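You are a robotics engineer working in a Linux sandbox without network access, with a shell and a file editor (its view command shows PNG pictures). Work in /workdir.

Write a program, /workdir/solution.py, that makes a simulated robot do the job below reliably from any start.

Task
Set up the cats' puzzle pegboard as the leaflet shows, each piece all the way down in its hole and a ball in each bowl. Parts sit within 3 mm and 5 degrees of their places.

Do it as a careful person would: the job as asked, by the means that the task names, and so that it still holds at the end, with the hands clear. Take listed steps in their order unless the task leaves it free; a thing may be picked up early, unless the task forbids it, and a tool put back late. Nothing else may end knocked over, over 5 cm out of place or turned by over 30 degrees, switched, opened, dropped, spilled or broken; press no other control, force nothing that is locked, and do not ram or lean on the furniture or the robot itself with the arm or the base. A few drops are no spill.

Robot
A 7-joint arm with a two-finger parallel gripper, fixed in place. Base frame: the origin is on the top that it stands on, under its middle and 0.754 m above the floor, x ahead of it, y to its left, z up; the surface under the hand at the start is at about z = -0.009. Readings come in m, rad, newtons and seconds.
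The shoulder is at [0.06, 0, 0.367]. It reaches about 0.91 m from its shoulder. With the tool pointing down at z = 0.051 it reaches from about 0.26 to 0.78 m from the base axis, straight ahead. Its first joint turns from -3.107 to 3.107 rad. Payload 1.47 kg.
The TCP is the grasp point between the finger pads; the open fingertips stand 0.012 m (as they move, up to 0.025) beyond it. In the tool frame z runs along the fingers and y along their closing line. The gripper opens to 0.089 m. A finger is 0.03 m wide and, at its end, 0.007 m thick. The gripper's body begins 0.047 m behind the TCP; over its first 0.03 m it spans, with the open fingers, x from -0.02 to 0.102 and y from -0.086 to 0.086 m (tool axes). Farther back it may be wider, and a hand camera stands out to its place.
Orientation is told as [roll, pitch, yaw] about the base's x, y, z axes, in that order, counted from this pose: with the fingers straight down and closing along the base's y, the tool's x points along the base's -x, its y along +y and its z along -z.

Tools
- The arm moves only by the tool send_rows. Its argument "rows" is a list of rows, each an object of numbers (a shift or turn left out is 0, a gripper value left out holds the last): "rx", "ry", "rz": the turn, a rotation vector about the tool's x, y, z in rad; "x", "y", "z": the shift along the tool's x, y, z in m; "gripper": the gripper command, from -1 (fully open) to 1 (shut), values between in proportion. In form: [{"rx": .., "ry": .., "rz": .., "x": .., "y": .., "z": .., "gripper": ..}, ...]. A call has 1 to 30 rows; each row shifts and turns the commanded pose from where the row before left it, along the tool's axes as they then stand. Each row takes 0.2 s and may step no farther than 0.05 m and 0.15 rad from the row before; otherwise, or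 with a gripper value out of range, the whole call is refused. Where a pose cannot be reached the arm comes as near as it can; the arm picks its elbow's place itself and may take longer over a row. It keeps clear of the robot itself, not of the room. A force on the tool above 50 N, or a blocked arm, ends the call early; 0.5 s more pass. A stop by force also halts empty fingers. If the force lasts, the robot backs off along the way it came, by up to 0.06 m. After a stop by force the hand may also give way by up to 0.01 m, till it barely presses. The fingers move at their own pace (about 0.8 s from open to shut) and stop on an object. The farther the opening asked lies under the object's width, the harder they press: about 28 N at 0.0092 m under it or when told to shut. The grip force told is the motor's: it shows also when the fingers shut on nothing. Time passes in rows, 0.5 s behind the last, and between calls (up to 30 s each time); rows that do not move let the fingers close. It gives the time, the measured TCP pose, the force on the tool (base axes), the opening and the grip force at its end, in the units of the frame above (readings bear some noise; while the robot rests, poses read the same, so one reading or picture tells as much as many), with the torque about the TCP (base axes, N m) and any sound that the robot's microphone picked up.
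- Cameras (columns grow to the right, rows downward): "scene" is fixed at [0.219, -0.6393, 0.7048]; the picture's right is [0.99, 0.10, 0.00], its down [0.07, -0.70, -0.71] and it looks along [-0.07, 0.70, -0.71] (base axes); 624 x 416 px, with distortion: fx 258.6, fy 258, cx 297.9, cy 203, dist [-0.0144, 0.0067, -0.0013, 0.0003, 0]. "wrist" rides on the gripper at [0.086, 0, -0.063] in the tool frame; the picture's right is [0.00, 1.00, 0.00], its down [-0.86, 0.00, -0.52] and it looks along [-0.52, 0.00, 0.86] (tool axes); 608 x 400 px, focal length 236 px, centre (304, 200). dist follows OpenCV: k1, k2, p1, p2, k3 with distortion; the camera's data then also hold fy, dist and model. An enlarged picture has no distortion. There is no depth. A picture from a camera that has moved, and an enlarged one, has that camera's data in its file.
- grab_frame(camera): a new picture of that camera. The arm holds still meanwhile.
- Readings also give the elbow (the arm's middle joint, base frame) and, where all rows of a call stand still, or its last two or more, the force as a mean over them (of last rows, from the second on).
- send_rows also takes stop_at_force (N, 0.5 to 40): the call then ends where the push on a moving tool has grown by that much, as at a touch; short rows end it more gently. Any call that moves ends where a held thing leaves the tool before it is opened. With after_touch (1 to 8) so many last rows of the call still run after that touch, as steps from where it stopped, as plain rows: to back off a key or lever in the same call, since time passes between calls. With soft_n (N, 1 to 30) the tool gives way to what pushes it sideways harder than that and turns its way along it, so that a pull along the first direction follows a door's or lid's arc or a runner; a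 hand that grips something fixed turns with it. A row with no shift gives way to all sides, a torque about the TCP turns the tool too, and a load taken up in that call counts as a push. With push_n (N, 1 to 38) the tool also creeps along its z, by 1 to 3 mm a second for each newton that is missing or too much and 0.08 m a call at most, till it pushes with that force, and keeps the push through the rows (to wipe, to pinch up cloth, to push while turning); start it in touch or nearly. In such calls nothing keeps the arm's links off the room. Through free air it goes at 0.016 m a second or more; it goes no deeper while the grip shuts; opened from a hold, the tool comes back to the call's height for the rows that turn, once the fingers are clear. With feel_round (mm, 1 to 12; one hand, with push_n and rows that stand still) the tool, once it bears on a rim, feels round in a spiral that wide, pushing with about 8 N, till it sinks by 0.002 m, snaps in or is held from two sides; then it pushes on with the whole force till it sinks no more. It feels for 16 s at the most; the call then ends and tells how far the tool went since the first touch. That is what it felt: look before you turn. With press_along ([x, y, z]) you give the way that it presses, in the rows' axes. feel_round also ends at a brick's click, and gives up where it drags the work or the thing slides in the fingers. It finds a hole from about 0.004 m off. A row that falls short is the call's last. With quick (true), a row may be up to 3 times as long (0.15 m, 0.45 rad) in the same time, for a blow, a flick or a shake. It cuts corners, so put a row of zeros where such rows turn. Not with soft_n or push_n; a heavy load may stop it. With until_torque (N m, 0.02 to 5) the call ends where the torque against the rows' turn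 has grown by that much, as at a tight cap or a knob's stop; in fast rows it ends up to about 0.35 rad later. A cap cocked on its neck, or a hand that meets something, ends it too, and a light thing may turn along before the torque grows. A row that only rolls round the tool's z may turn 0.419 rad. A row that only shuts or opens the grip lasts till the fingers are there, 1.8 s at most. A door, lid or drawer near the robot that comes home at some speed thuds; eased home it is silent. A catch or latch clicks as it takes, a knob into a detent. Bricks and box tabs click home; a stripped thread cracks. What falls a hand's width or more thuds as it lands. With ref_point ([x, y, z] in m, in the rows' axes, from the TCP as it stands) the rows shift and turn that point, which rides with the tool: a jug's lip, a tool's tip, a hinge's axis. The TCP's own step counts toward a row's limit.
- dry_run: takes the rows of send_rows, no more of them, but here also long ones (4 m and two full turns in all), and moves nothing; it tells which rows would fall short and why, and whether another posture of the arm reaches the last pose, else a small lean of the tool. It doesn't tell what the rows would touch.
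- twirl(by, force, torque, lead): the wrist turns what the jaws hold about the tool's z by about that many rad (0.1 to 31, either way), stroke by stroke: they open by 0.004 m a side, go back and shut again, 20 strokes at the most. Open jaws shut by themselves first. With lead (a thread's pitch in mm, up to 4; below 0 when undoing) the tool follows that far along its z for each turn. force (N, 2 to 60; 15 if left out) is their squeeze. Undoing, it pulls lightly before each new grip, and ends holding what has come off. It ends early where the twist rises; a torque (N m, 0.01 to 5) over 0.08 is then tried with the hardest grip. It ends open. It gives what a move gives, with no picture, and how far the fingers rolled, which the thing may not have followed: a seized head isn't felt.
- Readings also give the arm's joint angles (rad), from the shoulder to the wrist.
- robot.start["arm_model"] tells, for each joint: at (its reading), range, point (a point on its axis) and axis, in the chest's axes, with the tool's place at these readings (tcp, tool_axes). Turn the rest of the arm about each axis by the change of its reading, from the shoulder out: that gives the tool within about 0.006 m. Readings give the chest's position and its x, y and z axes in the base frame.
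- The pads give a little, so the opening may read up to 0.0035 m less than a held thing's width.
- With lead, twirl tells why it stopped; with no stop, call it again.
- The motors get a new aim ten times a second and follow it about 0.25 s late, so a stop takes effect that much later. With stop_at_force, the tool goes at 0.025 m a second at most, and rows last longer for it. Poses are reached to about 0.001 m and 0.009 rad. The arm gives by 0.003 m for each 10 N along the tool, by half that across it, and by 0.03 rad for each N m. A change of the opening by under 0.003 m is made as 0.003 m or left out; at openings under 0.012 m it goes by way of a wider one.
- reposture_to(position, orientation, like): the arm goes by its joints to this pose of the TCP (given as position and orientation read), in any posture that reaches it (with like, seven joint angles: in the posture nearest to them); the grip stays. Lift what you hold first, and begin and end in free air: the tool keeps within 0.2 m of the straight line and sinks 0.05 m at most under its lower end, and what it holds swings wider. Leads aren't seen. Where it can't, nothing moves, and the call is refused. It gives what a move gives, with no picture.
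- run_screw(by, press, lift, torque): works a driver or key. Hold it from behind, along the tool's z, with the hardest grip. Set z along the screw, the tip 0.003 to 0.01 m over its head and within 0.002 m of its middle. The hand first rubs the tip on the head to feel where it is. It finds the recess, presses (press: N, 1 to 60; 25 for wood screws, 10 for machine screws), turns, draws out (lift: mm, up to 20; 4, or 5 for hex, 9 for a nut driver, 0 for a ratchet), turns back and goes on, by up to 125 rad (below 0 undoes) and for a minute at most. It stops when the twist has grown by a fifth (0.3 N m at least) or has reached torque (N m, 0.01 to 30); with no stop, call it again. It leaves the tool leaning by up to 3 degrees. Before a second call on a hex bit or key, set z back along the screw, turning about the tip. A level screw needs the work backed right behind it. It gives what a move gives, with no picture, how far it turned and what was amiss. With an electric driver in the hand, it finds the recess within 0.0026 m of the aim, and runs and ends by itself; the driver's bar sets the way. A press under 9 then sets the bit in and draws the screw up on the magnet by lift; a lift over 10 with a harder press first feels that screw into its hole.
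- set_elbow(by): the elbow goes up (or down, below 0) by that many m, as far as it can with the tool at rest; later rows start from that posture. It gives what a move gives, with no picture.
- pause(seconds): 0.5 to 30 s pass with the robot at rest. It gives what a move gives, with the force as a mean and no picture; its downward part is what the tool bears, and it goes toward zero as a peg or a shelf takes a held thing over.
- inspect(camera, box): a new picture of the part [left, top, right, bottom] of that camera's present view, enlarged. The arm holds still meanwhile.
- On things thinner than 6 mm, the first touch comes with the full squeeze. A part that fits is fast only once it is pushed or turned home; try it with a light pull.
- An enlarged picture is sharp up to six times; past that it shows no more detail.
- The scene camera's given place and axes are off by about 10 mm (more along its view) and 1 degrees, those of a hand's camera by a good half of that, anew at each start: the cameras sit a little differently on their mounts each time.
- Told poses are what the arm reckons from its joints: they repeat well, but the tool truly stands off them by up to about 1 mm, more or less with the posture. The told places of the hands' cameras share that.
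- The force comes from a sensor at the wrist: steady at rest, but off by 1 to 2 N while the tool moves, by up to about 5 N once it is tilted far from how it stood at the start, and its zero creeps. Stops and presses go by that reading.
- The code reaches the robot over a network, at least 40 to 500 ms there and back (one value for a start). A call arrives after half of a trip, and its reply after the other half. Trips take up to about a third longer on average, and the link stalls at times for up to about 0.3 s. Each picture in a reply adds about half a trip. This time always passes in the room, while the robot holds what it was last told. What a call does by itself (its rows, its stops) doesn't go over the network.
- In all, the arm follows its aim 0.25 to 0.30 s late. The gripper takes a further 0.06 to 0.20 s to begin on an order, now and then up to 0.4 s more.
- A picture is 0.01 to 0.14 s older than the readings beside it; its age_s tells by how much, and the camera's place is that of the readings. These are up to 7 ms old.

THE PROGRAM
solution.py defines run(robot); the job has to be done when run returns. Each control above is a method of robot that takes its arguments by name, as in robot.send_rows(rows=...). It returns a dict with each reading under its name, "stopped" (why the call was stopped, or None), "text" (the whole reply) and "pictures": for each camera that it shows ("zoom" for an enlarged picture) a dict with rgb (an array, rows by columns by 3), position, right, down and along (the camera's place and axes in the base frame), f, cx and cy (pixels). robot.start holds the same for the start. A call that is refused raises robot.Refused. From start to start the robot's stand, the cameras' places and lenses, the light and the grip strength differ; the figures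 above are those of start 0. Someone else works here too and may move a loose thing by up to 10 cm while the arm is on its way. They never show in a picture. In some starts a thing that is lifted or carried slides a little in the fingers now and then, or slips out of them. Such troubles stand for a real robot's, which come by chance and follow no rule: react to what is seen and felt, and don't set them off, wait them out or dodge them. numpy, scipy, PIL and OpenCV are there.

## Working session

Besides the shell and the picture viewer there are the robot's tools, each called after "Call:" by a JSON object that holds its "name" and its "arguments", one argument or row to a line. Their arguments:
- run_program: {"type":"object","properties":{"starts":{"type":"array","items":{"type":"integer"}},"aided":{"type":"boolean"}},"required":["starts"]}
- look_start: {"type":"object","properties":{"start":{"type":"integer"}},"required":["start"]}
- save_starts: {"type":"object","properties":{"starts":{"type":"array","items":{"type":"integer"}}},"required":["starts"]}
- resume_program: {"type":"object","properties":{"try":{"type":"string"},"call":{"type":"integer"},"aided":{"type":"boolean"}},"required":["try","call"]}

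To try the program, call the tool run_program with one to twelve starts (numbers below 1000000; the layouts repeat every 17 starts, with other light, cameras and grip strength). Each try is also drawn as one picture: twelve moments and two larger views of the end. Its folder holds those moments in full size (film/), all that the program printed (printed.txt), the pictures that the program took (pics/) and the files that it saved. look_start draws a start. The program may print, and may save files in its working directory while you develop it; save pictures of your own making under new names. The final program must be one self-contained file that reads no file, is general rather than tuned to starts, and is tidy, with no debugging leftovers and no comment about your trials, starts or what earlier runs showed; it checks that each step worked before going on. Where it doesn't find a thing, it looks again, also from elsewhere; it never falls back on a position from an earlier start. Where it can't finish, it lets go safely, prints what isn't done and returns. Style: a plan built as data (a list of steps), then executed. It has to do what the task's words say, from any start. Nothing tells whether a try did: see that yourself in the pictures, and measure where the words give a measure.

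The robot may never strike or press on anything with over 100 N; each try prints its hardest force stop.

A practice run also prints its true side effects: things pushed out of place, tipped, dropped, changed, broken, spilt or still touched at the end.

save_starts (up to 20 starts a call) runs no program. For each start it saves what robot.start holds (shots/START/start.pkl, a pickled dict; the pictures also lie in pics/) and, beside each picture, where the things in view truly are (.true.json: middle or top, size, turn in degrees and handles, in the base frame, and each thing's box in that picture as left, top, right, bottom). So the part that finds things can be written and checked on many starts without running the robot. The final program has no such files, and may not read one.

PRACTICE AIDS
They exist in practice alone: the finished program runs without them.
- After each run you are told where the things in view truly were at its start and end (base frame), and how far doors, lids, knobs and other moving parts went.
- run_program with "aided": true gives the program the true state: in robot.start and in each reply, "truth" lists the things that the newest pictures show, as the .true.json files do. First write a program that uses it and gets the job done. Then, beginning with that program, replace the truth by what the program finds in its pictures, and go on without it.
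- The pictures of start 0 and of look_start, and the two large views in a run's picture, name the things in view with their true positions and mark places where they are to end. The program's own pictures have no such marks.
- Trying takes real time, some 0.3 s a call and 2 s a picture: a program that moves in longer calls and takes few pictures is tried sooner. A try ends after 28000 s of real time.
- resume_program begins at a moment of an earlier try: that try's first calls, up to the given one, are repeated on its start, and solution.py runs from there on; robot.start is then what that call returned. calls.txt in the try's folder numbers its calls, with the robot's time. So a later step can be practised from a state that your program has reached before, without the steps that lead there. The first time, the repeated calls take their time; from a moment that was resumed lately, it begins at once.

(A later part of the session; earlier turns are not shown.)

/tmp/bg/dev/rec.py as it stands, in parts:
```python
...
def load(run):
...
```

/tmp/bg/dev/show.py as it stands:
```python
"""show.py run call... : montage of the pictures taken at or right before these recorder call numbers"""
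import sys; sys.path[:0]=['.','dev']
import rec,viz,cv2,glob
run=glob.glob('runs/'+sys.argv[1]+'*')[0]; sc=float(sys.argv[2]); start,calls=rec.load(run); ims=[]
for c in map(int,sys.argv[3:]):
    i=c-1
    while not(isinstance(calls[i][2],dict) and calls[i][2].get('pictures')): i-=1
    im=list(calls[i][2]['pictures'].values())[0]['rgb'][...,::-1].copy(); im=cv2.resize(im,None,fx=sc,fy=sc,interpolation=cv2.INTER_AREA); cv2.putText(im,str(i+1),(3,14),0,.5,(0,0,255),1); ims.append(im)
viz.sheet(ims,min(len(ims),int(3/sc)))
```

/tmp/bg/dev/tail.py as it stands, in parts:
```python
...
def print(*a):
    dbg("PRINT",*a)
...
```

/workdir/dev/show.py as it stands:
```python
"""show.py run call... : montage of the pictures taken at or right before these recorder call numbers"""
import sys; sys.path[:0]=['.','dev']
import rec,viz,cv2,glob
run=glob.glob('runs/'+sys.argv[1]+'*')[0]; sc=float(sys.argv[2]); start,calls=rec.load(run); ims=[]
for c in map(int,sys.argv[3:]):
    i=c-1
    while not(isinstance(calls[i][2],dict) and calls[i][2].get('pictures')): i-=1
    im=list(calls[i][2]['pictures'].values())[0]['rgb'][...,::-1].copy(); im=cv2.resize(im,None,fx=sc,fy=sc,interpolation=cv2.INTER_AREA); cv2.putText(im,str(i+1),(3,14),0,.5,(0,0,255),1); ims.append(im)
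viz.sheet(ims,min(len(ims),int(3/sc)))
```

```bash
cd /workdir && f(){ grep -vE "calibrate|dry|refused|any|>>" runs/023_start$1/log.txt | cut -c1-160; }; echo 13; f 13 | sed -n 2,42p; echo 12;  f 12 | grep -E "transfer|PRINT|setback|found|short" | sed -n 1,50p
```

```text
13
[64] found tall cone [1.   0.97 0.96 0.93] | err [-0.3 -0.3 -0.1] tilt 0/0
[83] found paw bowl [1.   0.9  0.88 0.85] | err [-0.5  0.2 -0.8] tilt 0/0
[84] transfer arched tunnel cost [0.   0.02 0.01] pick [-1.86  0.34  0.06  0.    0.    1.33] drop [-1.22  0.34  0.06  0.    0.    0.69]
[89] measure arched tunnel 0.99 [-0.3 -0.3 -0. ] 0.0 h -0.6 | err [-0.7 -0.1 -0. ] tilt 0/0
[92] gripped 0.0397 0.04 27.4 [ 0.43 -0.22 -0.22] [-0.  -0.5  0. ]
[96] DROPPED arched tunnel 12 18
[96] setback it is not in the fingers
[96] forget arched tunnel [ 0.152 -0.341  0.062]
[98] PRINT The arched tunnel: it is not in the fingers.
[121] found arched tunnel [0.89 0.85 0.83 0.77] | err [-0.3 -0.4  0.1] tilt 90/90
[122] transfer arched tunnel cost [3.   0.01 1.63] pick [-1.27  0.31  0.06 -0.    0.01  0.74] drop [-1.66  0.41  0.06  0.84 -0.4  -0.44]
[127] measure arched tunnel 0.92 [0.5 0.  0.3] 0.01 h -1.5 | err [-0.  -0.3  0.8] tilt 90/90
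[130] gripped 0.0096 0.0095 28.0 [ 0.67 -0.1  -0.15] [-0.2 -0.1 -0.3]
[135] sight [-0.6  2.1  0.1] [ 0.  -0.2 -0.1] 0.84 | err [ 0.6  0.1 -1.4] tilt 37/37
[143] measure arched tunnel 0.34 [-6.1  0.9 -3.1] 0.105 h -4.0 | err [ 8.3 -5.  -3.4] tilt 42/66
[143] forget arched tunnel [ 0.025 -0.406  0.026]
[161] found arched tunnel [0.88 0.84 0.83 0.76] | err [-0.5  0.4 -0.5] tilt 66/66
[162] transfer arched tunnel cost [3.   0.22 1.63] pick [-1.66  0.41  0.06  0.37 -0.18 -0.45] drop [-1.66  0.41  0.06  0.84 -0.4  -0.44]
[167] measure arched tunnel 0.89 [-0.1 -0.3 -0.3] 0.012 h -1.6 | err [-0.7 -0.1  0.7] tilt 66/66
[170] gripped 0.0096 0.0095 28.3 [ 0.49 -0.3  -0.24] [-0.4  0.5 -0.2]
[175] sight [ 1.1 -2.1  0.3] [-0.1  1.3  1.5] 0.83 | err [ 1.5  0.7 -0.8] tilt 37/37
[182] measure arched tunnel 0.09 [-5.6  0.2  3.9] 0.188 h -2.3 | err [13.7 -7.2 13.5] tilt 29/90
[182] forget arched tunnel [ 0.025 -0.406  0.026]
[203] found arched tunnel [0.92 0.91 0.91 0.91] | err [ 0.1 -0.1  0.1] tilt 90/90
[210] transfer arched tunnel cost [3.   0.41 0.01] pick [-1.71  0.36  0.04 -0.   -0.   -2.1 ] drop [-1.31  0.39  0.06  0.    0.   -0.39]
[215] measure arched tunnel 0.94 [ 0.5 -0.7 -2.8] 0.014 h -2.8 | err [ 0.6 -0.9 -1.2] tilt 89/90
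[217] gripped 0.0128 0.0127 27.9 [ 0.74 -0.61 -0.35] [-0.4 -0.5  0.3]
[223] sight [-0.6  0.5  2.1] [ 1.2 -0.  -0.3] 0.83 | err [ 0.8  2.3 -1.2] tilt 91/91
[229] measure arched tunnel 0.91 [ 0.1 -0.5 -1.6] 0.021 h -2.6 | err [ 0.5  1.8 -1.6] tilt 90/90
[229] rests [ 0.2 -0.5 -1.6] board [-0.1  0.1  0. ]
[236] transfer arched tunnel cost [3.   0.   0.01] pick [-1.31  0.39  0.05  0.02 -0.01 -0.39] drop [-1.27  0.42  0.06  0.    0.    0.36]
[241] measure arched tunnel 0.91 [ 0.1 -0.1 -0.2] 0.003 h -2.8 | err [ 0.6  1.6 -1.8] tilt 90/90
[244] gripped 0.0133 0.0127 27.9 [ 0.43 -0.59 -0.54] [-0.1 -0.5 -0.4]
[249] sight [0.3 1.2 1.7] [ 0.2  0.7 -0.5] 0.85 | err [-0.4  1.3 -1. ] tilt 90/91
[255] measure arched tunnel 0.88 [ 2.  -2.2  0.4] 0.019 h -2.3 | err [-0.7 -0.1  0.8] tilt 89/90
[255] rests [ 2.1 -2.4  0.6] board [-0.1  0.2 -0.2]
[262] transfer arched tunnel cost [3.   0.01 0.01] pick [-1.26  0.42  0.06  0.    0.02  0.36] drop [-1.31  0.39  0.06  0.    0.   -0.39]
[267] measure arched tunnel 0.88 [-0.1  0.  -0.2] 0.001 h -2.1 | err [-0.7 -0.3  0.8] tilt 89/90
[271] gripped 0.0128 0.0127 28.4 [ 0.19 -0.51 -0.39] [-0.3 -0.   0.7]
[276] sight [-0.2 -1.7  2.3] [ 0.6 -0.6 -0.1] 0.8 | err [ 0.6  1.9 -1.7] tilt 90/91
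[282] measure arched tunnel 0.9 [ 0.6 -1.8  0.7] 0.016 h -2.4 | err [-0.3 -0.6  0.6] tilt 90/90
12
[79] transfer arched tunnel cost [1.59 0.16 0.57] pick [-0.86  0.34  0.05 -0.58 -0.53 -0.83] drop [-0.88  0.19  0.06  0.57  0.54  2.33]
[90] setback it is not in the fingers
[92] PRINT The arched tunnel: it is not in the fingers.
[115] found arched tunnel [0.96 0.94 0.89 0.82] | err [ 0.4  0.3 -1.1] tilt 73/73
[116] transfer arched tunnel cost [3.   0.69 0.  ] pick [-0.8   0.32  0.04  0.22 -0.19  0.72] drop [ 0.4   0.22  0.06  0.    0.   -0.52]
[137] transfer arched tunnel cost [3.   0.03 1.63] pick [ 0.19  0.25  0.06 -0.01  0.01 -1.76] drop [-0.67  0.34  0.06  0.79  0.49  0.55]
[191] found arched tunnel [0.89 0.89 0.87 0.81] | err [ 0.2 -0.5 -0.3] tilt 90/90
[192] transfer arched tunnel cost [3.  0.4 0. ] pick [-0.82  0.32  0.04  0.    0.01  2.11] drop [ 0.4   0.22  0.06  0.    0.   -0.52]
[205] short 99.9 0.464 stopped in row 18: the arm was blocked (arm near the robot's body); the commanded pose is now the measured one
[220] transfer arched tunnel cost [3.   0.03 1.63] pick [ 0.19  0.25  0.06 -0.01  0.01 -1.75] drop [-0.67  0.34  0.06  0.79  0.49  0.55]
[255] found arched tunnel [0.94 0.92 0.85 0.81] | err [ 0.4  0.1 -0.6] tilt 90/90
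[256] transfer arched tunnel cost [3.  0.4 0. ] pick [-0.82  0.33  0.04 -0.    0.    2.16] drop [ 0.4   0.22  0.06  0.    0.   -0.52]
[276] transfer arched tunnel cost [3.   0.03 1.63] pick [ 0.19  0.25  0.06 -0.01  0.01 -1.76] drop [-0.67  0.34  0.06  0.79  0.49  0.55]
[314] found arched tunnel [0.91 0.88 0.86 0.83] | err [ 0.5 -0.3 -0.5] tilt 90/90
[315] transfer arched tunnel cost [3.   0.41 0.  ] pick [-0.83  0.33  0.04 -0.    0.    2.21] drop [ 0.4   0.22  0.06  0.    0.   -0.52]
[336] transfer arched tunnel cost [3.   0.03 1.63] pick [ 0.19  0.25  0.06 -0.01  0.01 -1.76] drop [-0.67  0.34  0.06  0.79  0.49  0.55]
[375] found arched tunnel [0.91 0.91 0.87 0.85] | err [ 0.3 -0.3 -0.5] tilt 90/90
[376] transfer arched tunnel cost [3.   1.55 1.63] pick [-0.66  0.34  0.04  0.    0.    0.54] drop [-0.67  0.34  0.06  0.79  0.49  0.55]
[383] PRINT The arched tunnel: the fingers met something on their way to it.
[388] transfer arched tunnel cost [3.   0.39 0.  ] pick [-0.83  0.33  0.04 -0.    0.    2.15] drop [ 0.4   0.22  0.06  0.    0.   -0.52]
[410] transfer arched tunnel cost [3.   0.03 1.63] pick [ 0.19  0.25  0.06 -0.01  0.01 -1.77] drop [-0.67  0.34  0.06  0.79  0.49  0.55]
[464] short 272.7 0.003 None
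[514] short 265.9 0.0 None
[523] found arched tunnel [0.87 0.82 0.78] | err [-0.2 -0.1 -0.5] tilt 66/66
[524] transfer arched tunnel cost [3.   0.23 1.63] pick [-0.66  0.34  0.06  0.36  0.22  0.53] drop [-0.67  0.34  0.06  0.79  0.49  0.55]
[544] transfer arched tunnel cost [3.   0.45 1.63] pick [-0.67  0.34  0.06  0.52  0.32  0.52] drop [-0.67  0.34  0.06  0.79  0.49  0.55]
[564] PRINT FAILED arched tunnel at column 7, row 1
[581] found arched tunnel [0.89 0.83 0.81 0.78] | err [-0.1 -0.9 -0.8] tilt 66/66
[582] transfer wavy rib cost [0.38 0.02 0.21] pick [-0.84  0.42  0.05  0.12  0.13 -0.74] drop [ 0.61  0.18  0.05 -0.14  0.1   0.95]
[594] setback it is not in the fingers
[596] PRINT The wavy rib: it is not in the fingers.
[616] found wavy rib [0.92 0.88 0.78 0.77] | err [ 0.1 -0.  -1.1] tilt 91/90
[617] transfer wavy rib cost [3.   0.34 0.44] pick [ 0.05  0.34  0.05 -0.34 -0.77 -0.41] drop [ 0.14  0.33  0.07 -0.13 -0.51  2.89]
[627] short 26.3 1.676 stopped in row 1: the held thing left the tool; the commanded pose is now the measured one
[627] setback it is not in the fingers
[629] PRINT The wavy rib: it is not in the fingers.
[651] found wavy rib [0.95 0.94 0.88 0.77] | err [ 0.5  0.  -1.1] tilt 91/90
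[652] transfer wavy rib cost [3.   0.4  0.28] pick [ 0.05  0.35  0.05 -0.24 -0.52  2.73] drop [ 0.42  0.33  0.07  0.67 -0.4   1.03]
[683] transfer wavy rib cost [1.43 0.15 0.56] pick [ 0.45  0.36  0.07  0.43  0.66 -0.58] drop [ 0.63  0.18  0.05 -0.58  0.53 -2.31]
[692] short 12.7 0.032 stopped in row 22: the held thing left the tool; the commanded pose is now the measured one
[692] setback it is not in the fingers
[694] PRINT The wavy rib: it is not in the fingers.
[714] found wavy rib [0.95 0.93 0.93 0.84] | err [-0.3  0.2 -0.4] tilt 90/90
[715] transfer wavy rib cost [3.24 0.6  0.29] pick [ 0.5   0.21  0.05 -0.64  0.45 -2.18] drop [ 0.42  0.33  0.06  0.67 -0.4  -2.11]
[738] transfer wavy rib cost [1.35 0.16 0.66] pick [ 0.44  0.36  0.06  0.51  0.61 -0.56] drop [ 0.62  0.18  0.05 -0.62  0.49 -2.24]
[759] transfer wavy rib cost [0.29 0.02 0.01] pick [0.64 0.44 0.05 0.   0.   0.88] drop [ 0.03  0.23  0.05  0.    0.   -0.08]
[785] PRINT unfilled ['arched tunnel at column 7, row 1', 'tall cone at column 6, row 5', 'tall cone at column 7, row 4', 'tall cone at column 8, row 5', 'short
```

```bash
cd /workdir && cat > dev/moves.py <<'E'
"""moves.py run from to : the motions of a try"""
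import pickle,sys,numpy as np
np.set_printoptions(suppress=True,precision=4,linewidth=200)
s,R=pickle.load(open(f'runs/{sys.argv[1]}/rec.pkl','rb'))
for i in range(int(sys.argv[2])-1,int(sys.argv[3])):
    n,k,r=R[i]
    if n in('send_rows',):
        rows=k['rows']; tot=np.sum([[x.get(a,0) for a in('x','y','z','rx','ry','rz')] for x in rows],axis=0)
        print(i+1,len(rows),(tot*[1e3,1e3,1e3,1,1,1]).round(2).tolist(),*[f'{a[:4]}={b}' for a,b in k.items() if a not in('rows','press_along')],r['position'],r['finger_gap'],r['wrist_force'],(r['stopped'] or '')[:40], r['joint angles'] if len(sys.argv)>4 else '')
    elif isinstance(r,dict) and r.get('truth') and n=='grab_frame': print(i+1,'   T',[(t['centre'],t.get('tilt')) for t in r['truth'] if 'tunnel' in t['name']])
E
python dev/moves.py 023_start13 133 143; python dev/moves.py 023_start13 173 182; echo; python dev/moves.py 023_start14 148 157; python dev/show.py 023_start13 1 134 135 142 143
```

```text
133 22 [68.34, 143.46, -49.53, 0.67, 0.65, 1.52] [0.0226, -0.4048, 0.0833] 0.0096 [0.6, 0.2, -0.8]  
134    T [([0.025, -0.406, 0.051], 37)]
136 2 [1.72, 4.85, 2.36, -0.0, -0.0, 0.0] stop=5 [0.0211, -0.4062, 0.0781] 0.0096 [0.8, 0.1, -0.2]  
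137 1 [-0.25, -0.45, 0.93, -0.0, -0.01, 0.0] stop=6 [0.0213, -0.406, 0.0779] 0.0096 [0.6, -0.1, -0.4]  
138 1 [-0.03, -0.54, 0.79, 0.0, 0.0, 0.0] stop=6 [0.0223, -0.4069, 0.0777] 0.0096 [0.5, -0.2, -0.6]  
139 13 [0.08, 15.03, 11.38, 0.0, 0.0, 0.0] stop=5 [0.0229, -0.407, 0.0612] 0.0096 [0.5, 0.2, -0.5] stopped in row 13: the force on the tool 
140 4 [0.0, 0.0, 0.0, 0.0, 0.0, 0.0] [0.0228, -0.4071, 0.0612] 0.0148 [0.3, 0.1, -0.2]  
141 7 [-0.01, -3.07, -79.43, 0.0, 0.0, 0.0] [-0.0302, -0.3759, 0.1109] 0.0148 [0.6, -0.3, -0.1]  
142    T [([0.013, -0.401, 0.025], 66)]
173 10 [-1.95, 0.97, -11.73, 0.5, -0.0, -0.01] [0.0229, -0.4062, 0.0819] 0.0096 [0.6, -0.1, -0.5]  
174    T [([0.025, -0.407, 0.049], 37)]
176 2 [1.99, 4.88, 2.25, -0.0, 0.03, 0.02] stop=5 [0.0213, -0.4076, 0.0773] 0.0096 [0.8, -0.8, -0.6]  
177 1 [-0.93, -0.48, -0.15, 0.0, 0.0, 0.0] stop=6 [0.0217, -0.4063, 0.0775] 0.0096 [0.5, -0.4, -0.4]  
178 13 [0.05, 14.85, 11.21, 0.0, 0.0, 0.0] stop=5 [0.0218, -0.4078, 0.0615] 0.0096 [0.4, -0.3, -0.4] stopped in row 13: the force on the tool 
179 4 [0.0, 0.0, 0.0, 0.0, 0.0, 0.0] [0.0224, -0.4068, 0.0614] 0.0145 [0.5, -0.1, -0.2]  
180 7 [-0.01, -3.06, -78.84, 0.0, 0.0, 0.0] [-0.0296, -0.3739, 0.1112] 0.0145 [0.8, -0.3, -0.3]  
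181    T [([0.002, -0.399, 0.019], 90)]

148 23 [-50.27, -19.6, 0.62, 0.61, -0.6, -1.54] [0.3007, -0.2443, 0.0848] 0.0095 [0.3, 1.5, -0.4]  
149    T [([0.302, -0.241, 0.051], 37)]
151 2 [0.38, 5.44, -0.05, 0.0, 0.01, -0.01] stop=5 [0.3002, -0.2469, 0.08] 0.0095 [-0.1, 1.1, -0.2]  
152 1 [0.5, 0.3, -0.38, 0.0, 0.0, 0.0] stop=6 [0.3013, -0.2476, 0.0799] 0.0095 [0.2, 1.3, -0.3]  
153 13 [-0.18, 15.12, 11.35, 0.0, 0.0, 0.0] stop=5 [0.3012, -0.2484, 0.0614] 0.0095 [0.6, 0.6, 1.7]  
154 4 [0.0, 0.0, 0.0, 0.0, 0.0, 0.0] [0.3012, -0.2484, 0.0614] 0.0176 [0.4, 1.4, 0.1]  
155 8 [0.04, -3.26, -84.0, 0.0, 0.0, 0.0] [0.2864, -0.3115, 0.1148] 0.0176 [0.1, 1.9, -0.1]  
156    T [([0.302, -0.245, 0.027], 36)]
```

View /workdir/tmp/m.png

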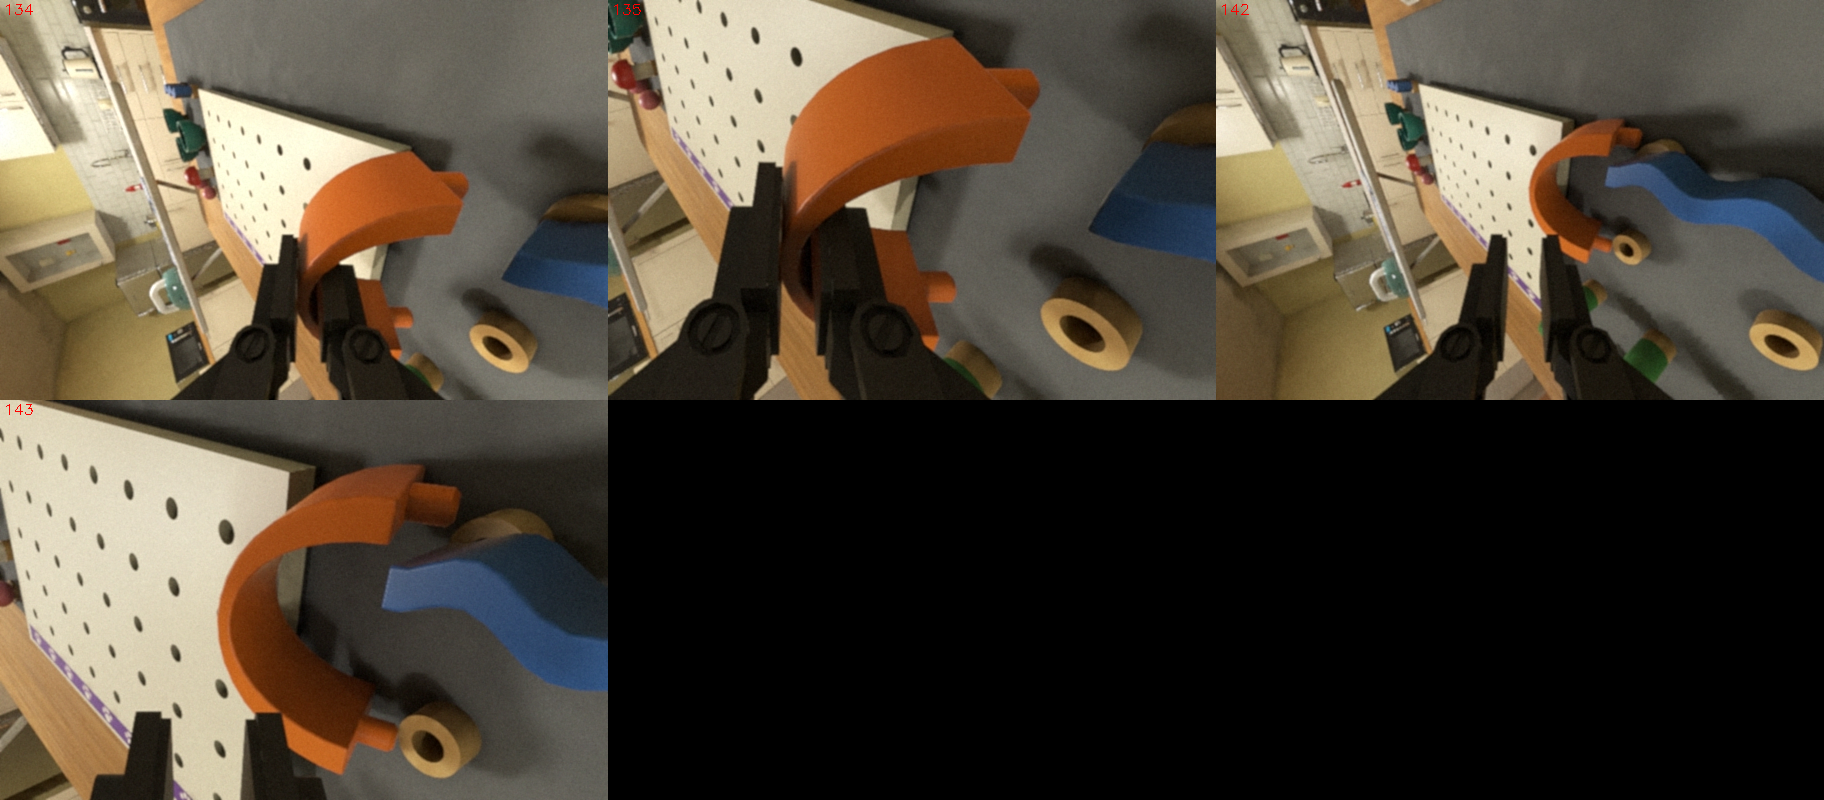

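```bash
cd /workdir && grep -E "^\[(2[0-3][0-9])\]" runs/023_start13/log.txt | grep -E "dry|refused" | cut -c1-260; echo; grep -E "^\[(9[5-9])\]" runs/023_start6/log.txt | cut -c1-260; echo; grep -E "^\[(20[2-9]|46[0-9])\]" runs/023_start12/log.txt | cut -c1-260; python dev/moves.py 023_start12 200 208 j; python dev/moves.py 023_start6 66 75 j
```

```text
[204] dry 29 would fall short: row 28, 29 (row 28: joint 1, 7 at its end (1 is at the shoulder); short by 0.012 m and 0.017 rad; another posture of the arm reaches the last pose)
[204] refused False False [-1.66  0.41  0.04 -0.   -0.   -0.45] [-1.659  0.407  0.059  0.837 -0.396 -0.442]
[206] dry 20 would fall short: row 2, 3, 4, 5, 6, 7, 8, 9, 20 (row 2: joint 7 at its end (1 is at the shoulder); short by 0.01 m and 0.401 rad; another posture of the arm reaches the last pose)
[206] refused False False [-1.66  0.41  0.04 -0.   -0.    2.69] [-1.659  0.407  0.059  0.837 -0.396 -3.583]
[207] dry 16 would fall short: row 2, 3, 4, 5, 6, 7, 8, 9, 10, 11, 12, 13, 14, 15, 16 (row 2: joint 7 at its end (1 is at the shoulder); short by 0.002 m and 0.087 rad; another posture of the arm reaches the last pose)
[208] dry 30 would fall short: row 27, 28, 29, 30 (row 27: joint 1, 7 at its end (1 is at the shoulder); short by 0.005 m and 0.105 rad; another posture of the arm reaches the last pose)
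[208] refused False False [-1.66  0.41  0.04 -0.   -0.   -0.45] [-1.619  0.376  0.059  0.821 -0.429 -0.481]
[230] dry 23 would fall short: row 8, 9, 22, 23 (row 8: joint 7 at its end (1 is at the shoulder); short by 0.006 m and 0.052 rad; another posture of the arm reaches the last pose)
[230] refused False False [-1.17  0.36  0.06  0.02 -0.01  1.17] [-1.659  0.407  0.059  0.837 -0.396 -0.442]
[231] dry 17 would fall short: row 16, 17 (row 16: joint 7 at its end (1 is at the shoulder); short by 0.013 m and 0.052 rad; another posture of the arm reaches the last pose)
[232] dry 22 would fall short: row 22 (row 22: joint 1, 5 at its end (1 is at the shoulder); short by 0.045 m and 0.0 rad; another posture of the arm reaches the last pose)
[232] refused False False [-1.17  0.36  0.06  0.02 -0.01 -1.97] [-1.659  0.407  0.059  0.837 -0.396 -3.583]
[234] dry 22 would fall short: row 21, 22 (row 21: joint 1, 5 at its end (1 is at the shoulder); short by 0.004 m and 0.052 rad; another posture of the arm reaches the last pose)
[234] refused False False [-1.17  0.36  0.06  0.02 -0.01 -1.97] [-1.619  0.376  0.059  0.821 -0.429 -3.623]

[96] any arched tunnel [(0.84, -0.0), (0.71, 0.01), (0.64, -0.05), (0.63, 0.0), (0.37, -0.0)]
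[96] found arched tunnel [0.86 0.83 0.82 0.75] | err [ 0.6  0.4 -0.2] tilt 90/90
[98] PRINT FAILED arched tunnel at column 7, row 1
[99] transfer wavy rib cost [0.37 0.02 0.01] pick [-1.31  0.44  0.05  0.12  0.13 -0.75] drop [-0.07  0.17  0.05 -0.16  0.07  1.15]

[202] gripped 0.0128 0.0127 24.6 [ 0.07  0.07 -0.1 ] [0.1 0.7 0.5]
[205] >> 434.1 ["stopped in row 18: the arm was blocked (arm near the robot's body); the commanded pose is now the measured one"]
[205] short 99.9 0.464 stopped in row 18: the arm was blocked (arm near the robot's body); the commanded pose is now the measured one
[207] >> 436.4 ['out of reach, approached as far as the arm can: row 1']
[207] other drop [0.282 0.046 0.039] [ 0.4   0.22  0.06 -0.   -0.   -0.52]
[460] dry 16 would fall short: row 1, 2 (row 1: the arm would meet the robot's body; short by 0.009 m and 0.0 rad; another posture of the arm reaches the last pose)
[461] dry 16 would fall short: row 1, 2 (row 1: the arm would meet the robot's body; short by 0.009 m and 0.0 rad; another posture of the arm reaches the last pose)
[462] dry 16 would fall short: row 1, 2 (row 1: the arm would meet the robot's body; short by 0.009 m and 0.0 rad; another posture of the arm reaches the last pose)
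[463] dry 16 would fall short: row 1, 2 (row 1: the arm would meet the robot's body; short by 0.009 m and 0.0 rad; another posture of the arm reaches the last pose)
[464] >> 949.0 ["out of reach, approached as far as the arm can: row 1 (row 1: the arm would meet the robot's body; short by 0."]
[464] short 272.7 0.003 None
[466] dry 10 would fall short: row 1, 2, 3, 4, 5, 6, 7, 8, 9 (row 1: the arm would meet the robot's body; short by 0.006 m and 0.0 rad; another posture of the arm reaches the last pose)
[467] dry 10 would fall short: row 1, 2, 3, 4, 5, 6, 7, 8, 9 (row 1: the arm would meet the robot's body; short by 0.006 m and 0.0 rad; another posture of the arm reaches the last pose)
[468] dry 10 would fall short: row 1, 2, 3, 4, 5, 6, 7, 8, 9 (row 1: the arm would meet the robot's body; short by 0.006 m and 0.0 rad; another posture of the arm reaches the last pose)
[469] dry 10 would fall short: row 1, 2, 3, 4, 5, 6, 7, 8, 9 (row 1: the arm would meet the robot's body; short by 0.006 m and 0.0 rad; another posture of the arm reaches the last pose)
200 1 [-0.61, 0.22, 0.48, 0.0, 0.0, 0.0] stop=6 [0.2802, -0.2371, 0.0434] 0.0285 [0.0, 0.1, -0.2]  [-1.107, 0.353, 0.148, 2.712, -0.583, 0.087, -1.67]
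201 1 [0.29, -0.7, -0.41, 0.0, 0.0, 0.0] stop=6 [0.2786, -0.2362, 0.0444] 0.0285 [0.1, 0.1, -0.2]  [-1.112, 0.346, 0.152, 2.717, -0.581, 0.089, -1.674]
202 4 [0.0, 0.0, 0.0, 0.0, 0.0, 0.0] [0.2788, -0.2364, 0.0444] 0.0128 [0.0, 0.1, -0.2]  [-1.112, 0.346, 0.152, 2.717, -0.581, 0.089, -1.674]
203 5 [-0.07, 0.05, -18.0, 0.0, 0.0, 0.0] stop=15 [0.2791, -0.2365, 0.0619] 0.0128 [-0.2, 0.4, -0.7]  [-1.215, 0.272, 0.274, 2.74, -0.497, 0.148, -1.742]
205 23 [153.74, -225.5, -22.16, 0.0, 0.0, 1.42] [0.2926, -0.01, 0.0814] 0.0128 [0.2, 0.0, -0.2] stopped in row 18: the arm was blocked ( [-0.668, -0.028, 0.679, 3.065, 0.136, 0.098, -0.464]
206 2 [3.72, 1.48, 0.01, 0.0, 0.0, 0.0] stop=8 [0.2973, -0.0107, 0.0813] 0.0128 [-0.1, 0.1, -0.6]  [-0.698, -0.017, 0.681, 3.053, 0.063, 0.101, -0.421]
66 5 [-3.13, 0.0, -17.73, 0.0, 0.0, 0.0] stop=15 [0.1258, -0.3512, 0.0801] 0.0401 [-0.1, 0.0, -0.4]  [-0.991, 0.312, -0.393, 2.513, 0.494, 0.52, 0.323]
68 18 [-141.91, 103.08, 14.83, 0.0, -0.0, 0.0] [0.1182, -0.1753, 0.0899] 0.0401 [0.2, -0.3, -0.4]  [-0.897, -0.211, -0.52, 3.135, 0.04, 0.319, 0.709]
69    T [([0.118, -0.175, 0.057], 0)]
71 2 [3.15, 0.22, 7.59, 0.0, -0.0, -0.01] stop=6 [0.1172, -0.1771, 0.0824] 0.0401 [0.3, 0.3, -0.4]  [-0.798, -0.147, -0.583, 3.122, 0.152, 0.271, 0.63]
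72 11 [2.84, 0.02, 15.7, 0.0, 0.0, 0.0] stop=5 [0.1166, -0.1779, 0.0791] 0.0396 [0.2, -0.5, 0.3] stopped in row 4: the force on the tool  [-0.733, -0.117, -0.621, 3.115, 0.232, 0.251, 0.574]
73 3 [0.0, 0.0, 0.0, 0.0, 0.0, 0.0] push=8 feel=2 [0.123, -0.1652, 0.0583] 0.0283 [0.4, 0.4, -0.1] stopped in row 3: the held thing left th [-0.855, 0.065, -0.185, 3.082, 0.737, 0.152, 0.382]
74 4 [0.0, 0.0, 0.0, 0.0, 0.0, 0.0] [0.123, -0.1651, 0.0582] 0.0485 [0.3, 0.2, -0.2]  [-0.855, 0.065, -0.185, 3.082, 0.738, 0.152, 0.38]
75 5 [-3.53, 1.74, -53.73, 0.0, 0.0, 0.0] [0.1224, -0.1695, 0.1118] 0.0485 [-0.2, -0.1, -0.5]  [-1.066, -0.377, -0.29, 3.147, -0.11, 0.496, 0.93]
```

```bash
cd /workdir && for s in 0 1 3 4 8 10; do echo == $s; grep -vE "calibrate|dry|refused|any|>>" runs/023_start$s/log.txt | grep -E "transfer arched|found arched|measure arched|PRINT|short" | cut -c1-150; done
```

```text
== 0
[39] transfer arched tunnel cost [0.88 0.04 0.76] pick [-1.43  0.35  0.07  0.27  0.23 -0.87] drop [-0.65  0.15  0.07 -0.35  0.03  1.49]
[44] measure arched tunnel 0.97 [ 0.2 -0.4  0. ] 0.005 h -0.8 | err [ 0.3 -1.1  1.2] tilt 0/0
[52] PRINT The arched tunnel: it is not in the fingers.
[73] found arched tunnel [0.91 0.9  0.87 0.71] | err [-0.5  0.3 -0.5] tilt 90/90
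[74] transfer arched tunnel cost [3.   0.01 0.02] pick [-0.64  0.21  0.06 -0.    0.01 -0.55] drop [-0.2   0.31  0.06  0.    0.   -1.24]
[79] measure arched tunnel 0.93 [ 0.8 -0.9  0.6] 0.018 h -2.2 | err [-0.1 -0.7  1.1] tilt 90/90
[94] measure arched tunnel 0.92 [ 0.7 -2.5  1. ] 0.019 h -2.1 | err [ 0.3 -0.7  0.8] tilt 91/90
[95] transfer arched tunnel cost [3.   0.   1.63] pick [-0.09  0.27  0.06 -0.02  0.01  0.08] drop [-1.07  0.32  0.06  0.87  0.31  0.34]
[100] measure arched tunnel 0.91 [ 0.6  0.7 -0.2] 0.025 h -2.3 | err [1.1 0.2 1.2] tilt 90/90
[116] measure arched tunnel 0.06 [ 5.6 -0.2  5.5] 0.044 h 2.8 | err [22.6 27.3  6.4] tilt 36/95
[134] found arched tunnel [0.94 0.93 0.92 0.86] | err [ 0.  -0.1  0.1] tilt 94/95
[135] transfer arched tunnel cost [3.   0.02 1.63] pick [-1.09  0.31  0.05 -0.19  0.05  0.93] drop [-1.07  0.32  0.06  0.87  0.31  0.34]
[140] measure arched tunnel 0.97 [ 1.5 -0.   0.3] 0.011 h -1.9 | err [ 1.7 -0.1  1.9] tilt 94/95
[153] measure arched tunnel 0.93 [-5.3 -8.3  2.7] 0.122 h -2.2 | err [-0.5 -2.   1.6] tilt 42/42
[154] transfer arched tunnel cost [1.13 1.17 1.63] pick [-1.01  0.3   0.06 -0.54 -0.68  0.41] drop [-0.71  0.15  0.08 -0.52  0.01 -1.59]
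[159] measure arched tunnel 0.96 [ 1.1  2.9 -0.6] 0.019 h -0.6 | err [0.6 0.8 1.1] tilt 42/42
[181] measure arched tunnel 0.95 [0.2 0.  0. ] 0.0 h -1.5 | err [-0.4 -0.5  0.2] tilt 0/0
[223] short 116.6 0.59 stopped in row 5: the held thing left the tool; the commanded pose is now the measured one
[225] PRINT The wavy rib: it is not in the fingers.
[278] PRINT The wavy rib: it is not where it was seen.
[312] PRINT unfilled ['tall cone at column 6, row 5', 'tall cone at column 7, row 4', 'tall cone at column 8, row 5', 'short cone at column 5, row 4',
== 1
[35] transfer arched tunnel cost [0.   0.02 0.01] pick [-1.95  0.36  0.06  0.    0.    1.27] drop [-1.36  0.37  0.07  0.    0.    0.67]
[40] measure arched tunnel 0.99 [ 0.8  0.2 -0. ] 0.0 h -1.2 | err [ 1.1 -0.7  0.8] tilt 0/0
[48] PRINT The arched tunnel: it is not in the fingers.
[55] found arched tunnel False | err [ 0.1 -0.8 -1.2] tilt 0/3
[56] transfer arched tunnel cost [0.   0.02 0.01] pick [-1.79  0.38  0.06  0.    0.    1.11] drop [-1.36  0.37  0.07  0.    0.    0.67]
[61] measure arched tunnel 0.95 [-0.2  0.6  0. ] 0.0 h 0.8 | err [-0.1 -0.2 -1.2] tilt 0/3
[77] measure arched tunnel 0.97 [0.7 0.3 0. ] 0.002 h -1.1 | err [ 0.1 -0.5 -0.2] tilt 0/0
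[115] PRINT The wavy rib: it is not in the fingers.
[164] PRINT The wavy rib: it is not where it was seen.
[193] short 5.1 0.014 None
[200] PRINT unfilled ['tall cone at column 6, row 5', 'tall cone at column 7, row 4', 'tall cone at column 8, row 5', 'short cone at column 5, row 4',
== 3
[104] transfer arched tunnel cost [0.34 0.03 0.45] pick [-0.82  0.37  0.08 -0.12 -0.13 -0.76] drop [-0.65  0.17  0.08  0.14  0.1   2.21]
[109] measure arched tunnel 0.99 [ 0.2  0.2 -0. ] 0.0 h -0.8 | err [-0.1 -0.6  0.3] tilt 0/0
[117] PRINT The arched tunnel: it is not in the fingers.
[140] found arched tunnel [0.97 0.95 0.87 0.85] | err [ 0.  -0.4  0.3] tilt 18/18
[154] transfer arched tunnel cost [0.66 0.15 0.52] pick [-0.75  0.3   0.06  0.25  0.2   0.58] drop [-0.74  0.19  0.07  0.    0.   -0.85]
[159] measure arched tunnel 0.95 [-0.7  0.7 -2.4] 0.015 h -2.9 | err [-0.3  0.1 -0.4] tilt 19/18
[177] measure arched tunnel 0.99 [-0.2 -0.2  0. ] 0.006 h -1.2 | err [-0.1  0.   0.3] tilt 0/0
[192] PRINT The wavy rib: it is not in the fingers.
[228] short 13.6 0.016 stopped in row 24: the arm was blocked (arm near the robot's body); the commanded pose is now the measured one
[232] short 15.4 0.005 stopped in row 3: the arm was blocked (arm near the robot's body); the commanded pose is now the measured one
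[302] PRINT unfilled ['tall cone at column 6, row 5', 'tall cone at column 7, row 4', 'tall cone at column 8, row 5', 'short cone at column 5, row 4',
== 4
[51] found arched tunnel [0.91 0.91 0.9  0.88] | err [-0.1  0.1  0.7] tilt 0/0
[58] transfer arched tunnel cost [0.   0.02 0.01] pick [-1.13  0.3   0.06  0.    0.    1.04] drop [-0.5   0.36  0.07  0.    0.    0.42]
[63] measure arched tunnel 0.99 [0.2 0.1 0. ] 0.001 h -0.8 | err [0.1 0.2 0.6] tilt 0/0
[71] PRINT The arched tunnel: it is not in the fingers.
[94] found arched tunnel [0.92 0.91 0.9  0.89] | err [0.5 0.4 0.7] tilt 1/0
[95] transfer arched tunnel cost [0.   0.01 0.01] pick [-0.99  0.34  0.06  0.    0.    0.9 ] drop [-0.5   0.36  0.07  0.    0.    0.42]
[100] measure arched tunnel 0.98 [0.1 0.1 0. ] 0.0 h -1.1 | err [0.6 0.5 1.6] tilt 0/0
[116] measure arched tunnel 0.98 [-0.2  0.4  0. ] 0.003 h -1.1 | err [0.2 0.3 0.6] tilt 0/0
[153] PRINT The wavy rib: it is not in the fingers.
[223] PRINT unfilled ['tall cone at column 6, row 5', 'tall cone at column 7, row 4', 'tall cone at column 8, row 5', 'short cone at column 5, row 4',
== 8
[71] transfer arched tunnel cost [0.   0.02 0.01] pick [-1.31  0.32  0.06  0.    0.    1.17] drop [-0.68  0.36  0.07  0.    0.    0.54]
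[76] measure arched tunnel 0.99 [ 0.  -0.3  0. ] 0.001 h -0.9 | err [0.1 1.2 1. ] tilt 0/0
[86] PRINT The arched tunnel: it is not in the fingers.
[93] found arched tunnel False | err [-0.7  0.7  2. ] tilt 0/0
[94] transfer arched tunnel cost [0.   0.02 0.01] pick [-1.21  0.34  0.06  0.    0.    1.05] drop [-0.68  0.36  0.07  0.    0.    0.54]
[99] measure arched tunnel 0.97 [ 0.1 -0.  -0. ] 0.004 h -1.4 | err [-0.6  0.6  2. ] tilt 0/0
[115] measure arched tunnel 0.98 [ 0.1 -0.2  0. ] 0.001 h -1.3 | err [-0.4  0.6  1. ] tilt 0/0
[153] PRINT The wavy rib: it is not in the fingers.
[250] PRINT unfilled ['tall cone at column 6, row 5', 'tall cone at column 7, row 4', 'tall cone at column 8, row 5', 'short cone at column 5, row 4',
== 10
[62] transfer arched tunnel cost [0.   0.01 0.  ] pick [-0.92  0.44  0.06  0.    0.   -0.59] drop [-0.9   0.23  0.06  0.    0.   -0.61]
[68] measure arched tunnel 0.99 [0.3 0.1 0. ] 0.002 h -0.8 | err [0.2 0.1 0.7] tilt 0/0
[76] PRINT The arched tunnel: it is not in the fingers.
[101] found arched tunnel [0.98 0.9  0.87 0.87] | err [ 0.6  1.  -0.1] tilt 22/22
[102] transfer arched tunnel cost [0.45 0.67 0.01] pick [-1.    0.39  0.06  0.42 -0.05 -0.49] drop [-0.95  0.24  0.07  0.09  0.15 -0.56]
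[107] measure arched tunnel 0.97 [-0.  -1.4 -0. ] 0.004 h -1.8 | err [ 0.5 -0.5  1.4] tilt 23/22
[113] short 70.1 0.06 stopped in row 13: the held thing left the tool; the commanded pose is now the measured one
[115] PRINT The arched tunnel: it is not in the fingers.
[119] forget short cone [ 0.189 -0.297  0.023]
[161] found short cone [1.   1.   0.68 0.59] | err [ 0.5  0.1 -0.6] tilt 24/24
[173] found arched tunnel [0.93 0.91 0.89 0.86] | err [-0.1  0.4 -0.2] tilt 83/82
[174] transfer arched tunnel cost [3.   0.04 1.64] pick [-1.13  0.29  0.06 -0.07  0.24 -0.28] drop [-0.71  0.39  0.06  0.66  0.65 -2.36]
[179] measure arched tunnel 0.93 [-0.2 -0.9  0.6] 0.024 h -2.4 | err [-0.2 -0.7  0.9] tilt 82/82
[195] measure arched tunnel 0.03 [ 2.  -0.9  2.7] 0.129 h -1.7 | err [19.  40.3 11.2] tilt 32/90
[213] found arched tunnel [0.94 0.94 0.93 0.88] | err [-0.5  0.6  0.1] tilt 90/90
[214] transfer arched tunnel cost [3.   0.42 1.63] pick [-0.82  0.38  0.04 -0.   -0.    1.56] drop [-0.71  0.39  0.06  0.66  0.65  0.78]
[219] measure arched tunnel 0.95 [0.1 0.7 0.1] 0.004 h -1.8 | err [-0.3  1.3  1. ] tilt 90/90
[233] measure arched tunnel 0.07 [ 5.3 -3.5  5.8] 0.102 h 3.0 | err [34.3  9.1 -4.2] tilt 40/148
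[250] found arched tunnel [0.93 0.89 0.86 0.85] | err [ 0.4  0.  -0.4] tilt 148/148
[251] transfer arched tunnel cost [3.06 0.11 0.04] pick [-0.68  0.38  0.07 -0.14 -0.66 -0.18] drop [-0.54  0.3   0.06  0.27  0.22 -0.91]
[256] measure arched tunnel 0.94 [ 0.5  0.1 -0.1] 0.01 h -2.4 | err [0.8 0.2 0.7] tilt 147/148
[257] short 46.8 0.013 None
[258] PRINT The arched tunnel: the fingers met something on their way to it.
[265] transfer arched tunnel cost [3.18 0.04 0.1 ] pick [-0.68  0.38  0.07 -0.09 -0.39 -0.18] drop [-0.55  0.3   0.05  0.48  0.38 -0.89]
[270] measure arched tunnel 0.87 [-0.4  0.1  0.1] 0.011 h -2.3 | err [0.6 0.3 0.7] tilt 148/148
[283] measure arched tunnel 0.93 [ 0.2 -0.7  0.3] 0.008 h -0.9 | err [-0.4  0.5  0.1] tilt 90/90
[284] transfer arched tunnel cost [3.   0.   1.63] pick [-0.45  0.24  0.06 -0.    0.01  0.46] drop [-0.71  0.39  0.06  0.66  0.65  0.78]
[289] measure arched tunnel 0.96 [0.  0.1 0.7] 0.024 h -2.3 | err [0.4 0.4 0.5] tilt 90/90
[304] measure arched tunnel 0.09 [-3.6 -1.2  0.5] 0.076 h 2.5 | err [ 5.6 26.6  0.7] tilt 34/104
[323] found arched tunnel [0.95 0.95 0.91 0.9 ] | err [0.5 0.4 0.2] tilt 98/98
[324] transfer arched tunnel cost [3.   0.16 1.63] pick [-0.75  0.38  0.04 -0.21 -0.06  1.16] drop [-0.71  0.39  0.06  0.66  0.65  0.78]
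[329] measure arched tunnel 0.97 [0.1 0.6 0.1] 0.009 h -1.4 | err [0.7 1.1 1. ] tilt 98/98
[344] measure arched tunnel 0.91 [  3.5 -12.    4.7] 0.221 h -1.8 | err [ 0.6 -1.   1.1] tilt 47/48
[345] transfer arched tunnel cost [0.18 1.54 0.01] pick [-0.67  0.37  0.06 -0.55 -0.62  0.87] drop [-0.9   0.23  0.08  0.    0.   -0.61]
[350] measure arched tunnel 0.98 [-0.8  1.3  0.3] 0.028 h -1.4 | err [-0.1  0.8  0.9] tilt 49/48
[369] measure arched tunnel 0.99 [0.2 0.  0. ] 0.006 h -0.8 | err [ 0.5  0.1 -0.3] tilt 0/0
[392] short 82.3 0.01 None
[407] PRINT The wavy rib: it is not in the fingers.
[473] PRINT unfilled ['tall cone at column 6, row 5', 'tall cone at column 7, row 4', 'tall cone at column 8, row 5', 'short cone at column 5, row 4',
```

```bash
cd /workdir && python - <<'E'
import pickle
s,R=pickle.load(open('runs/023_start6/rec.pkl','rb'))
for i in (71,72): print(R[i][2]['text'][:900]); print()
E
cat dev/insstat.py; cat > tmp/feel.py <<'E'
import pickle,glob,numpy as np
np.set_printoptions(suppress=True,precision=2,linewidth=200)
n=0
for f in sorted(glob.glob('runs/02[123]_*/rec.pkl')):
    s,R=pickle.load(open(f,'rb')); prev=s
    for i,(nm,k,r) in enumerate(R):
        if isinstance(r,dict) and 'position' in r and nm in('send_rows','set_elbow','reposture_to'):
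            if 'feel_round' in k:
                n+=1; d=(np.array(r['position'])-prev['position'])*1e3; dj=np.array(r['joint angles'])-prev['joint angles']
                if np.hypot(*d[:2])>4 or d[2]<-15: print(f[5:-8],i+1,d.round(1),'dj',abs(dj).max().round(2),'j4',r['joint angles'][3],'j6',r['joint angles'][5],'t',round(r['time_s']-prev['time_s'],1),prev['finger_gap'],(r['stopped'] or '')[:40])
            prev=r
print(n)
E
python tmp/feel.py
```

```text
time_s: 104.4
position: [0.1166, -0.1779, 0.0791]
orientation: [0.002, -0.175, 0.991]
wrist_force: [0.2, -0.5, 0.3]
wrist_torque: [0.03, -0.06, -0.03]
finger_gap: 0.0396
finger_force: 28.0
joint angles: [-0.733, -0.117, -0.621, 3.115, 0.232, 0.251, 0.574]
elbow: [0.046, -0.0279, 0.6629]
joints allow a turn about the tool's z of: [2.618, -4.538]
chest position: [-0.0002, -0.0001, 0.367]
chest axes: [[1.0, 0.0, 0.0], [0.0, 1.0, 0.0], [0.0, 0.0, 1.0]]
stopped in row 4: the force on the tool changed by as much as was asked; the commanded pose now lies on the row's line, as far along as the tool got

time_s: 113.7
position: [0.123, -0.1652, 0.0583]
orientation: [0.065, -0.131, 0.977]
wrist_force: [0.4, 0.4, -0.1]
mean force: [1.0, 1.23, 6.54]
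wrist_torque: [-0.05, 0.06, 0.0]
finger_gap: 0.0283
finger_force: 0.1
joint angles: [-0.855, 0.065, -0.185, 3.082, 0.737, 0.152, 0.382]
elbow: [0.0988, -0.059, 0.6562]
joints allow a turn about the tool's z of: [0.0, -1.396]
the tool went since the first touch: [0.0056, 0.0133, -0.0205]
chest position: [-0.0002, -0.0001, 0.367]
chest axes: [[1.0, 0.0, 0.0], [0.0, 1.0, 0.0], [0.0, 0.0, 1.0]]
stopped in row 3: the held thing left the tool; the commanded pose is now the measured one

"""insstat.py globs : insertions with a leaning tool, by the camera's slant; and poor sights"""
import glob,re,sys,numpy as np
sys.path[:0]=['.']
import solution as S
out=[];poor=[];n=0
for f in sorted(x for g in sys.argv[1:] for x in glob.glob(f'runs/{g}*/log.txt')):
    cur=None
    for l in open(f):
        m=re.match(r'\[(\d+)\] transfer (\w+ \w+) .*drop \[(.*)\]',l)
        if m:
            t=S.from_polar(*np.array(m[3].split(),float)); cam=S.unit(S.apply(t,(0,0,.025))-S.apply(t,S.CAMERA_MOUNT[:3,3]))
            cur=[round(float(np.degrees(np.arccos(-cam[2])))),round(float(np.degrees(np.arccos(-t[2,2])))),m[2],f[5:-8],m[1],[]]; out.append(cur)
        m=re.match(r'\[(\d+)\]    at \[(.*?)\]',l)
        if m and cur and (not cur[5] or cur[5][-1][0]!=m[1]): cur[5].append((m[1],*np.array(m[2].split(),float)[2:]))
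        m=re.match(r'\[(\d+)\] sight .*\] ([\d.]+) \| err \[(.*)\] tilt (.*)',l)
        if m:
            n+=1; e=np.linalg.norm(np.array(m[3].split(),float))
            if float(m[2])<.8 or e>4: poor.append((float(m[2]),round(float(e),1),cur[2][:9],f[5:-8].replace('start',''),m[1]))
for o in sorted(out):
    if o[5] and (o[1]>22 or len(o[5])>3) and 'tunnel' not in o[2]: print(*o[:5],'short',o[5][0][-1],[round(h[1]) for h in o[5]][:9])
print(n,len(poor),sorted(poor)[::-1][:45])
021_start3 127 [ -1.4   1.8 -19.3] dj 0.49 j4 3.173 j6 0.0 t 8.9 0.04 
021_start85 144 [-4.4 -1.5 -1.8] dj 0.15 j4 2.911 j6 0.712 t 17.2 0.04 
022_start5 477 [-6.4  0.8 -8. ] dj 0.39 j4 2.658 j6 1.166 t 7.1 0.0197 stopped in row 3: the held thing left th
023_start14 174 [  0.1  -1.2 -18.2] dj 1.68 j4 3.176 j6 -0.033 t 10.6 0.04 
023_start6 73 [  6.4  12.7 -20.8] dj 0.5 j4 3.082 j6 0.152 t 9.3 0.0396 stopped in row 3: the held thing left th
188
```

```bash
cd /workdir && export OMP_NUM_THREADS=1 OPENBLAS_NUM_THREADS=1 && cat dev/simcase.py | head -30; python dev/why.py 023_start6:95:0; python dev/show.py 023_start6 1 83 87 91 95
```

```text
"""simcase.py run:call:place-index ... : plans the recovery of the stray seen in that zoom"""
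import sys,re; sys.path[:0]=['.','dev']
import solution as S, rec, kit, simdrop, numpy as np
class R: truth=None
S._ROBOT=R
def case(run,call,i):
    V,board,start=rec.views('runs/'+run,S); v=[v for j,c,v,t in V if j==call][0]; v.white=S.board_colour(V[0][2],board)/S.CREAM
    n=int(run.split('start')[1]); kit.board=lambda S,n:board; w=kit.world(S,n); P=kit.places(S); loose=list(w.pieces)
    for pl in P[:i]:
        p=[p for p in loose if p.kind is pl.kind][0]; loose.remove(p); p.pose=w.board@pl.pose
    kind=P[i].kind; piece=[p for p in loose if p.kind is kind][0]
    piece.pose=S.likely_poses(v,kind,w.without(piece))[0][1]; piece.pose=S.shifted(piece.pose,max(0,-w.height_over_ground(S.apply(piece.pose,kind.corners)))*S.Z)
    return n,w,piece,P[:i]+[p for p in P[i:] if p.kind is kind]
if __name__=='__main__':
  for a in sys.argv[1:]:
    run,call,i=a.split(':'); simdrop.solve(a,*case(run,int(call),int(i)))
023_start6:95:0
-0.7 2262 0.009 1 {'ground': 15.6, 'plate': -0.7, 'leaf': 255.8, 'all': -0.7} pick False
-0.7 2263 0.009 1 {'ground': 15.6, 'plate': -0.7, 'leaf': 255.8, 'all': -0.7} pick False
-0.7 2264 0.009 1 {'ground': 15.6, 'plate': -0.7, 'leaf': 255.8, 'all': -0.7} pick False
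-0.7 2265 0.009 1 {'ground': 15.6, 'plate': -0.7, 'leaf': 255.8, 'all': -0.7} pick False
-4.4 2268 0.013 1 {'ground': 16.2, 'plate': -4.4, 'leaf': 317.7, 'all': -4.4} pick False
own 0.012309126177817042 0.0 picks [] 3389
```

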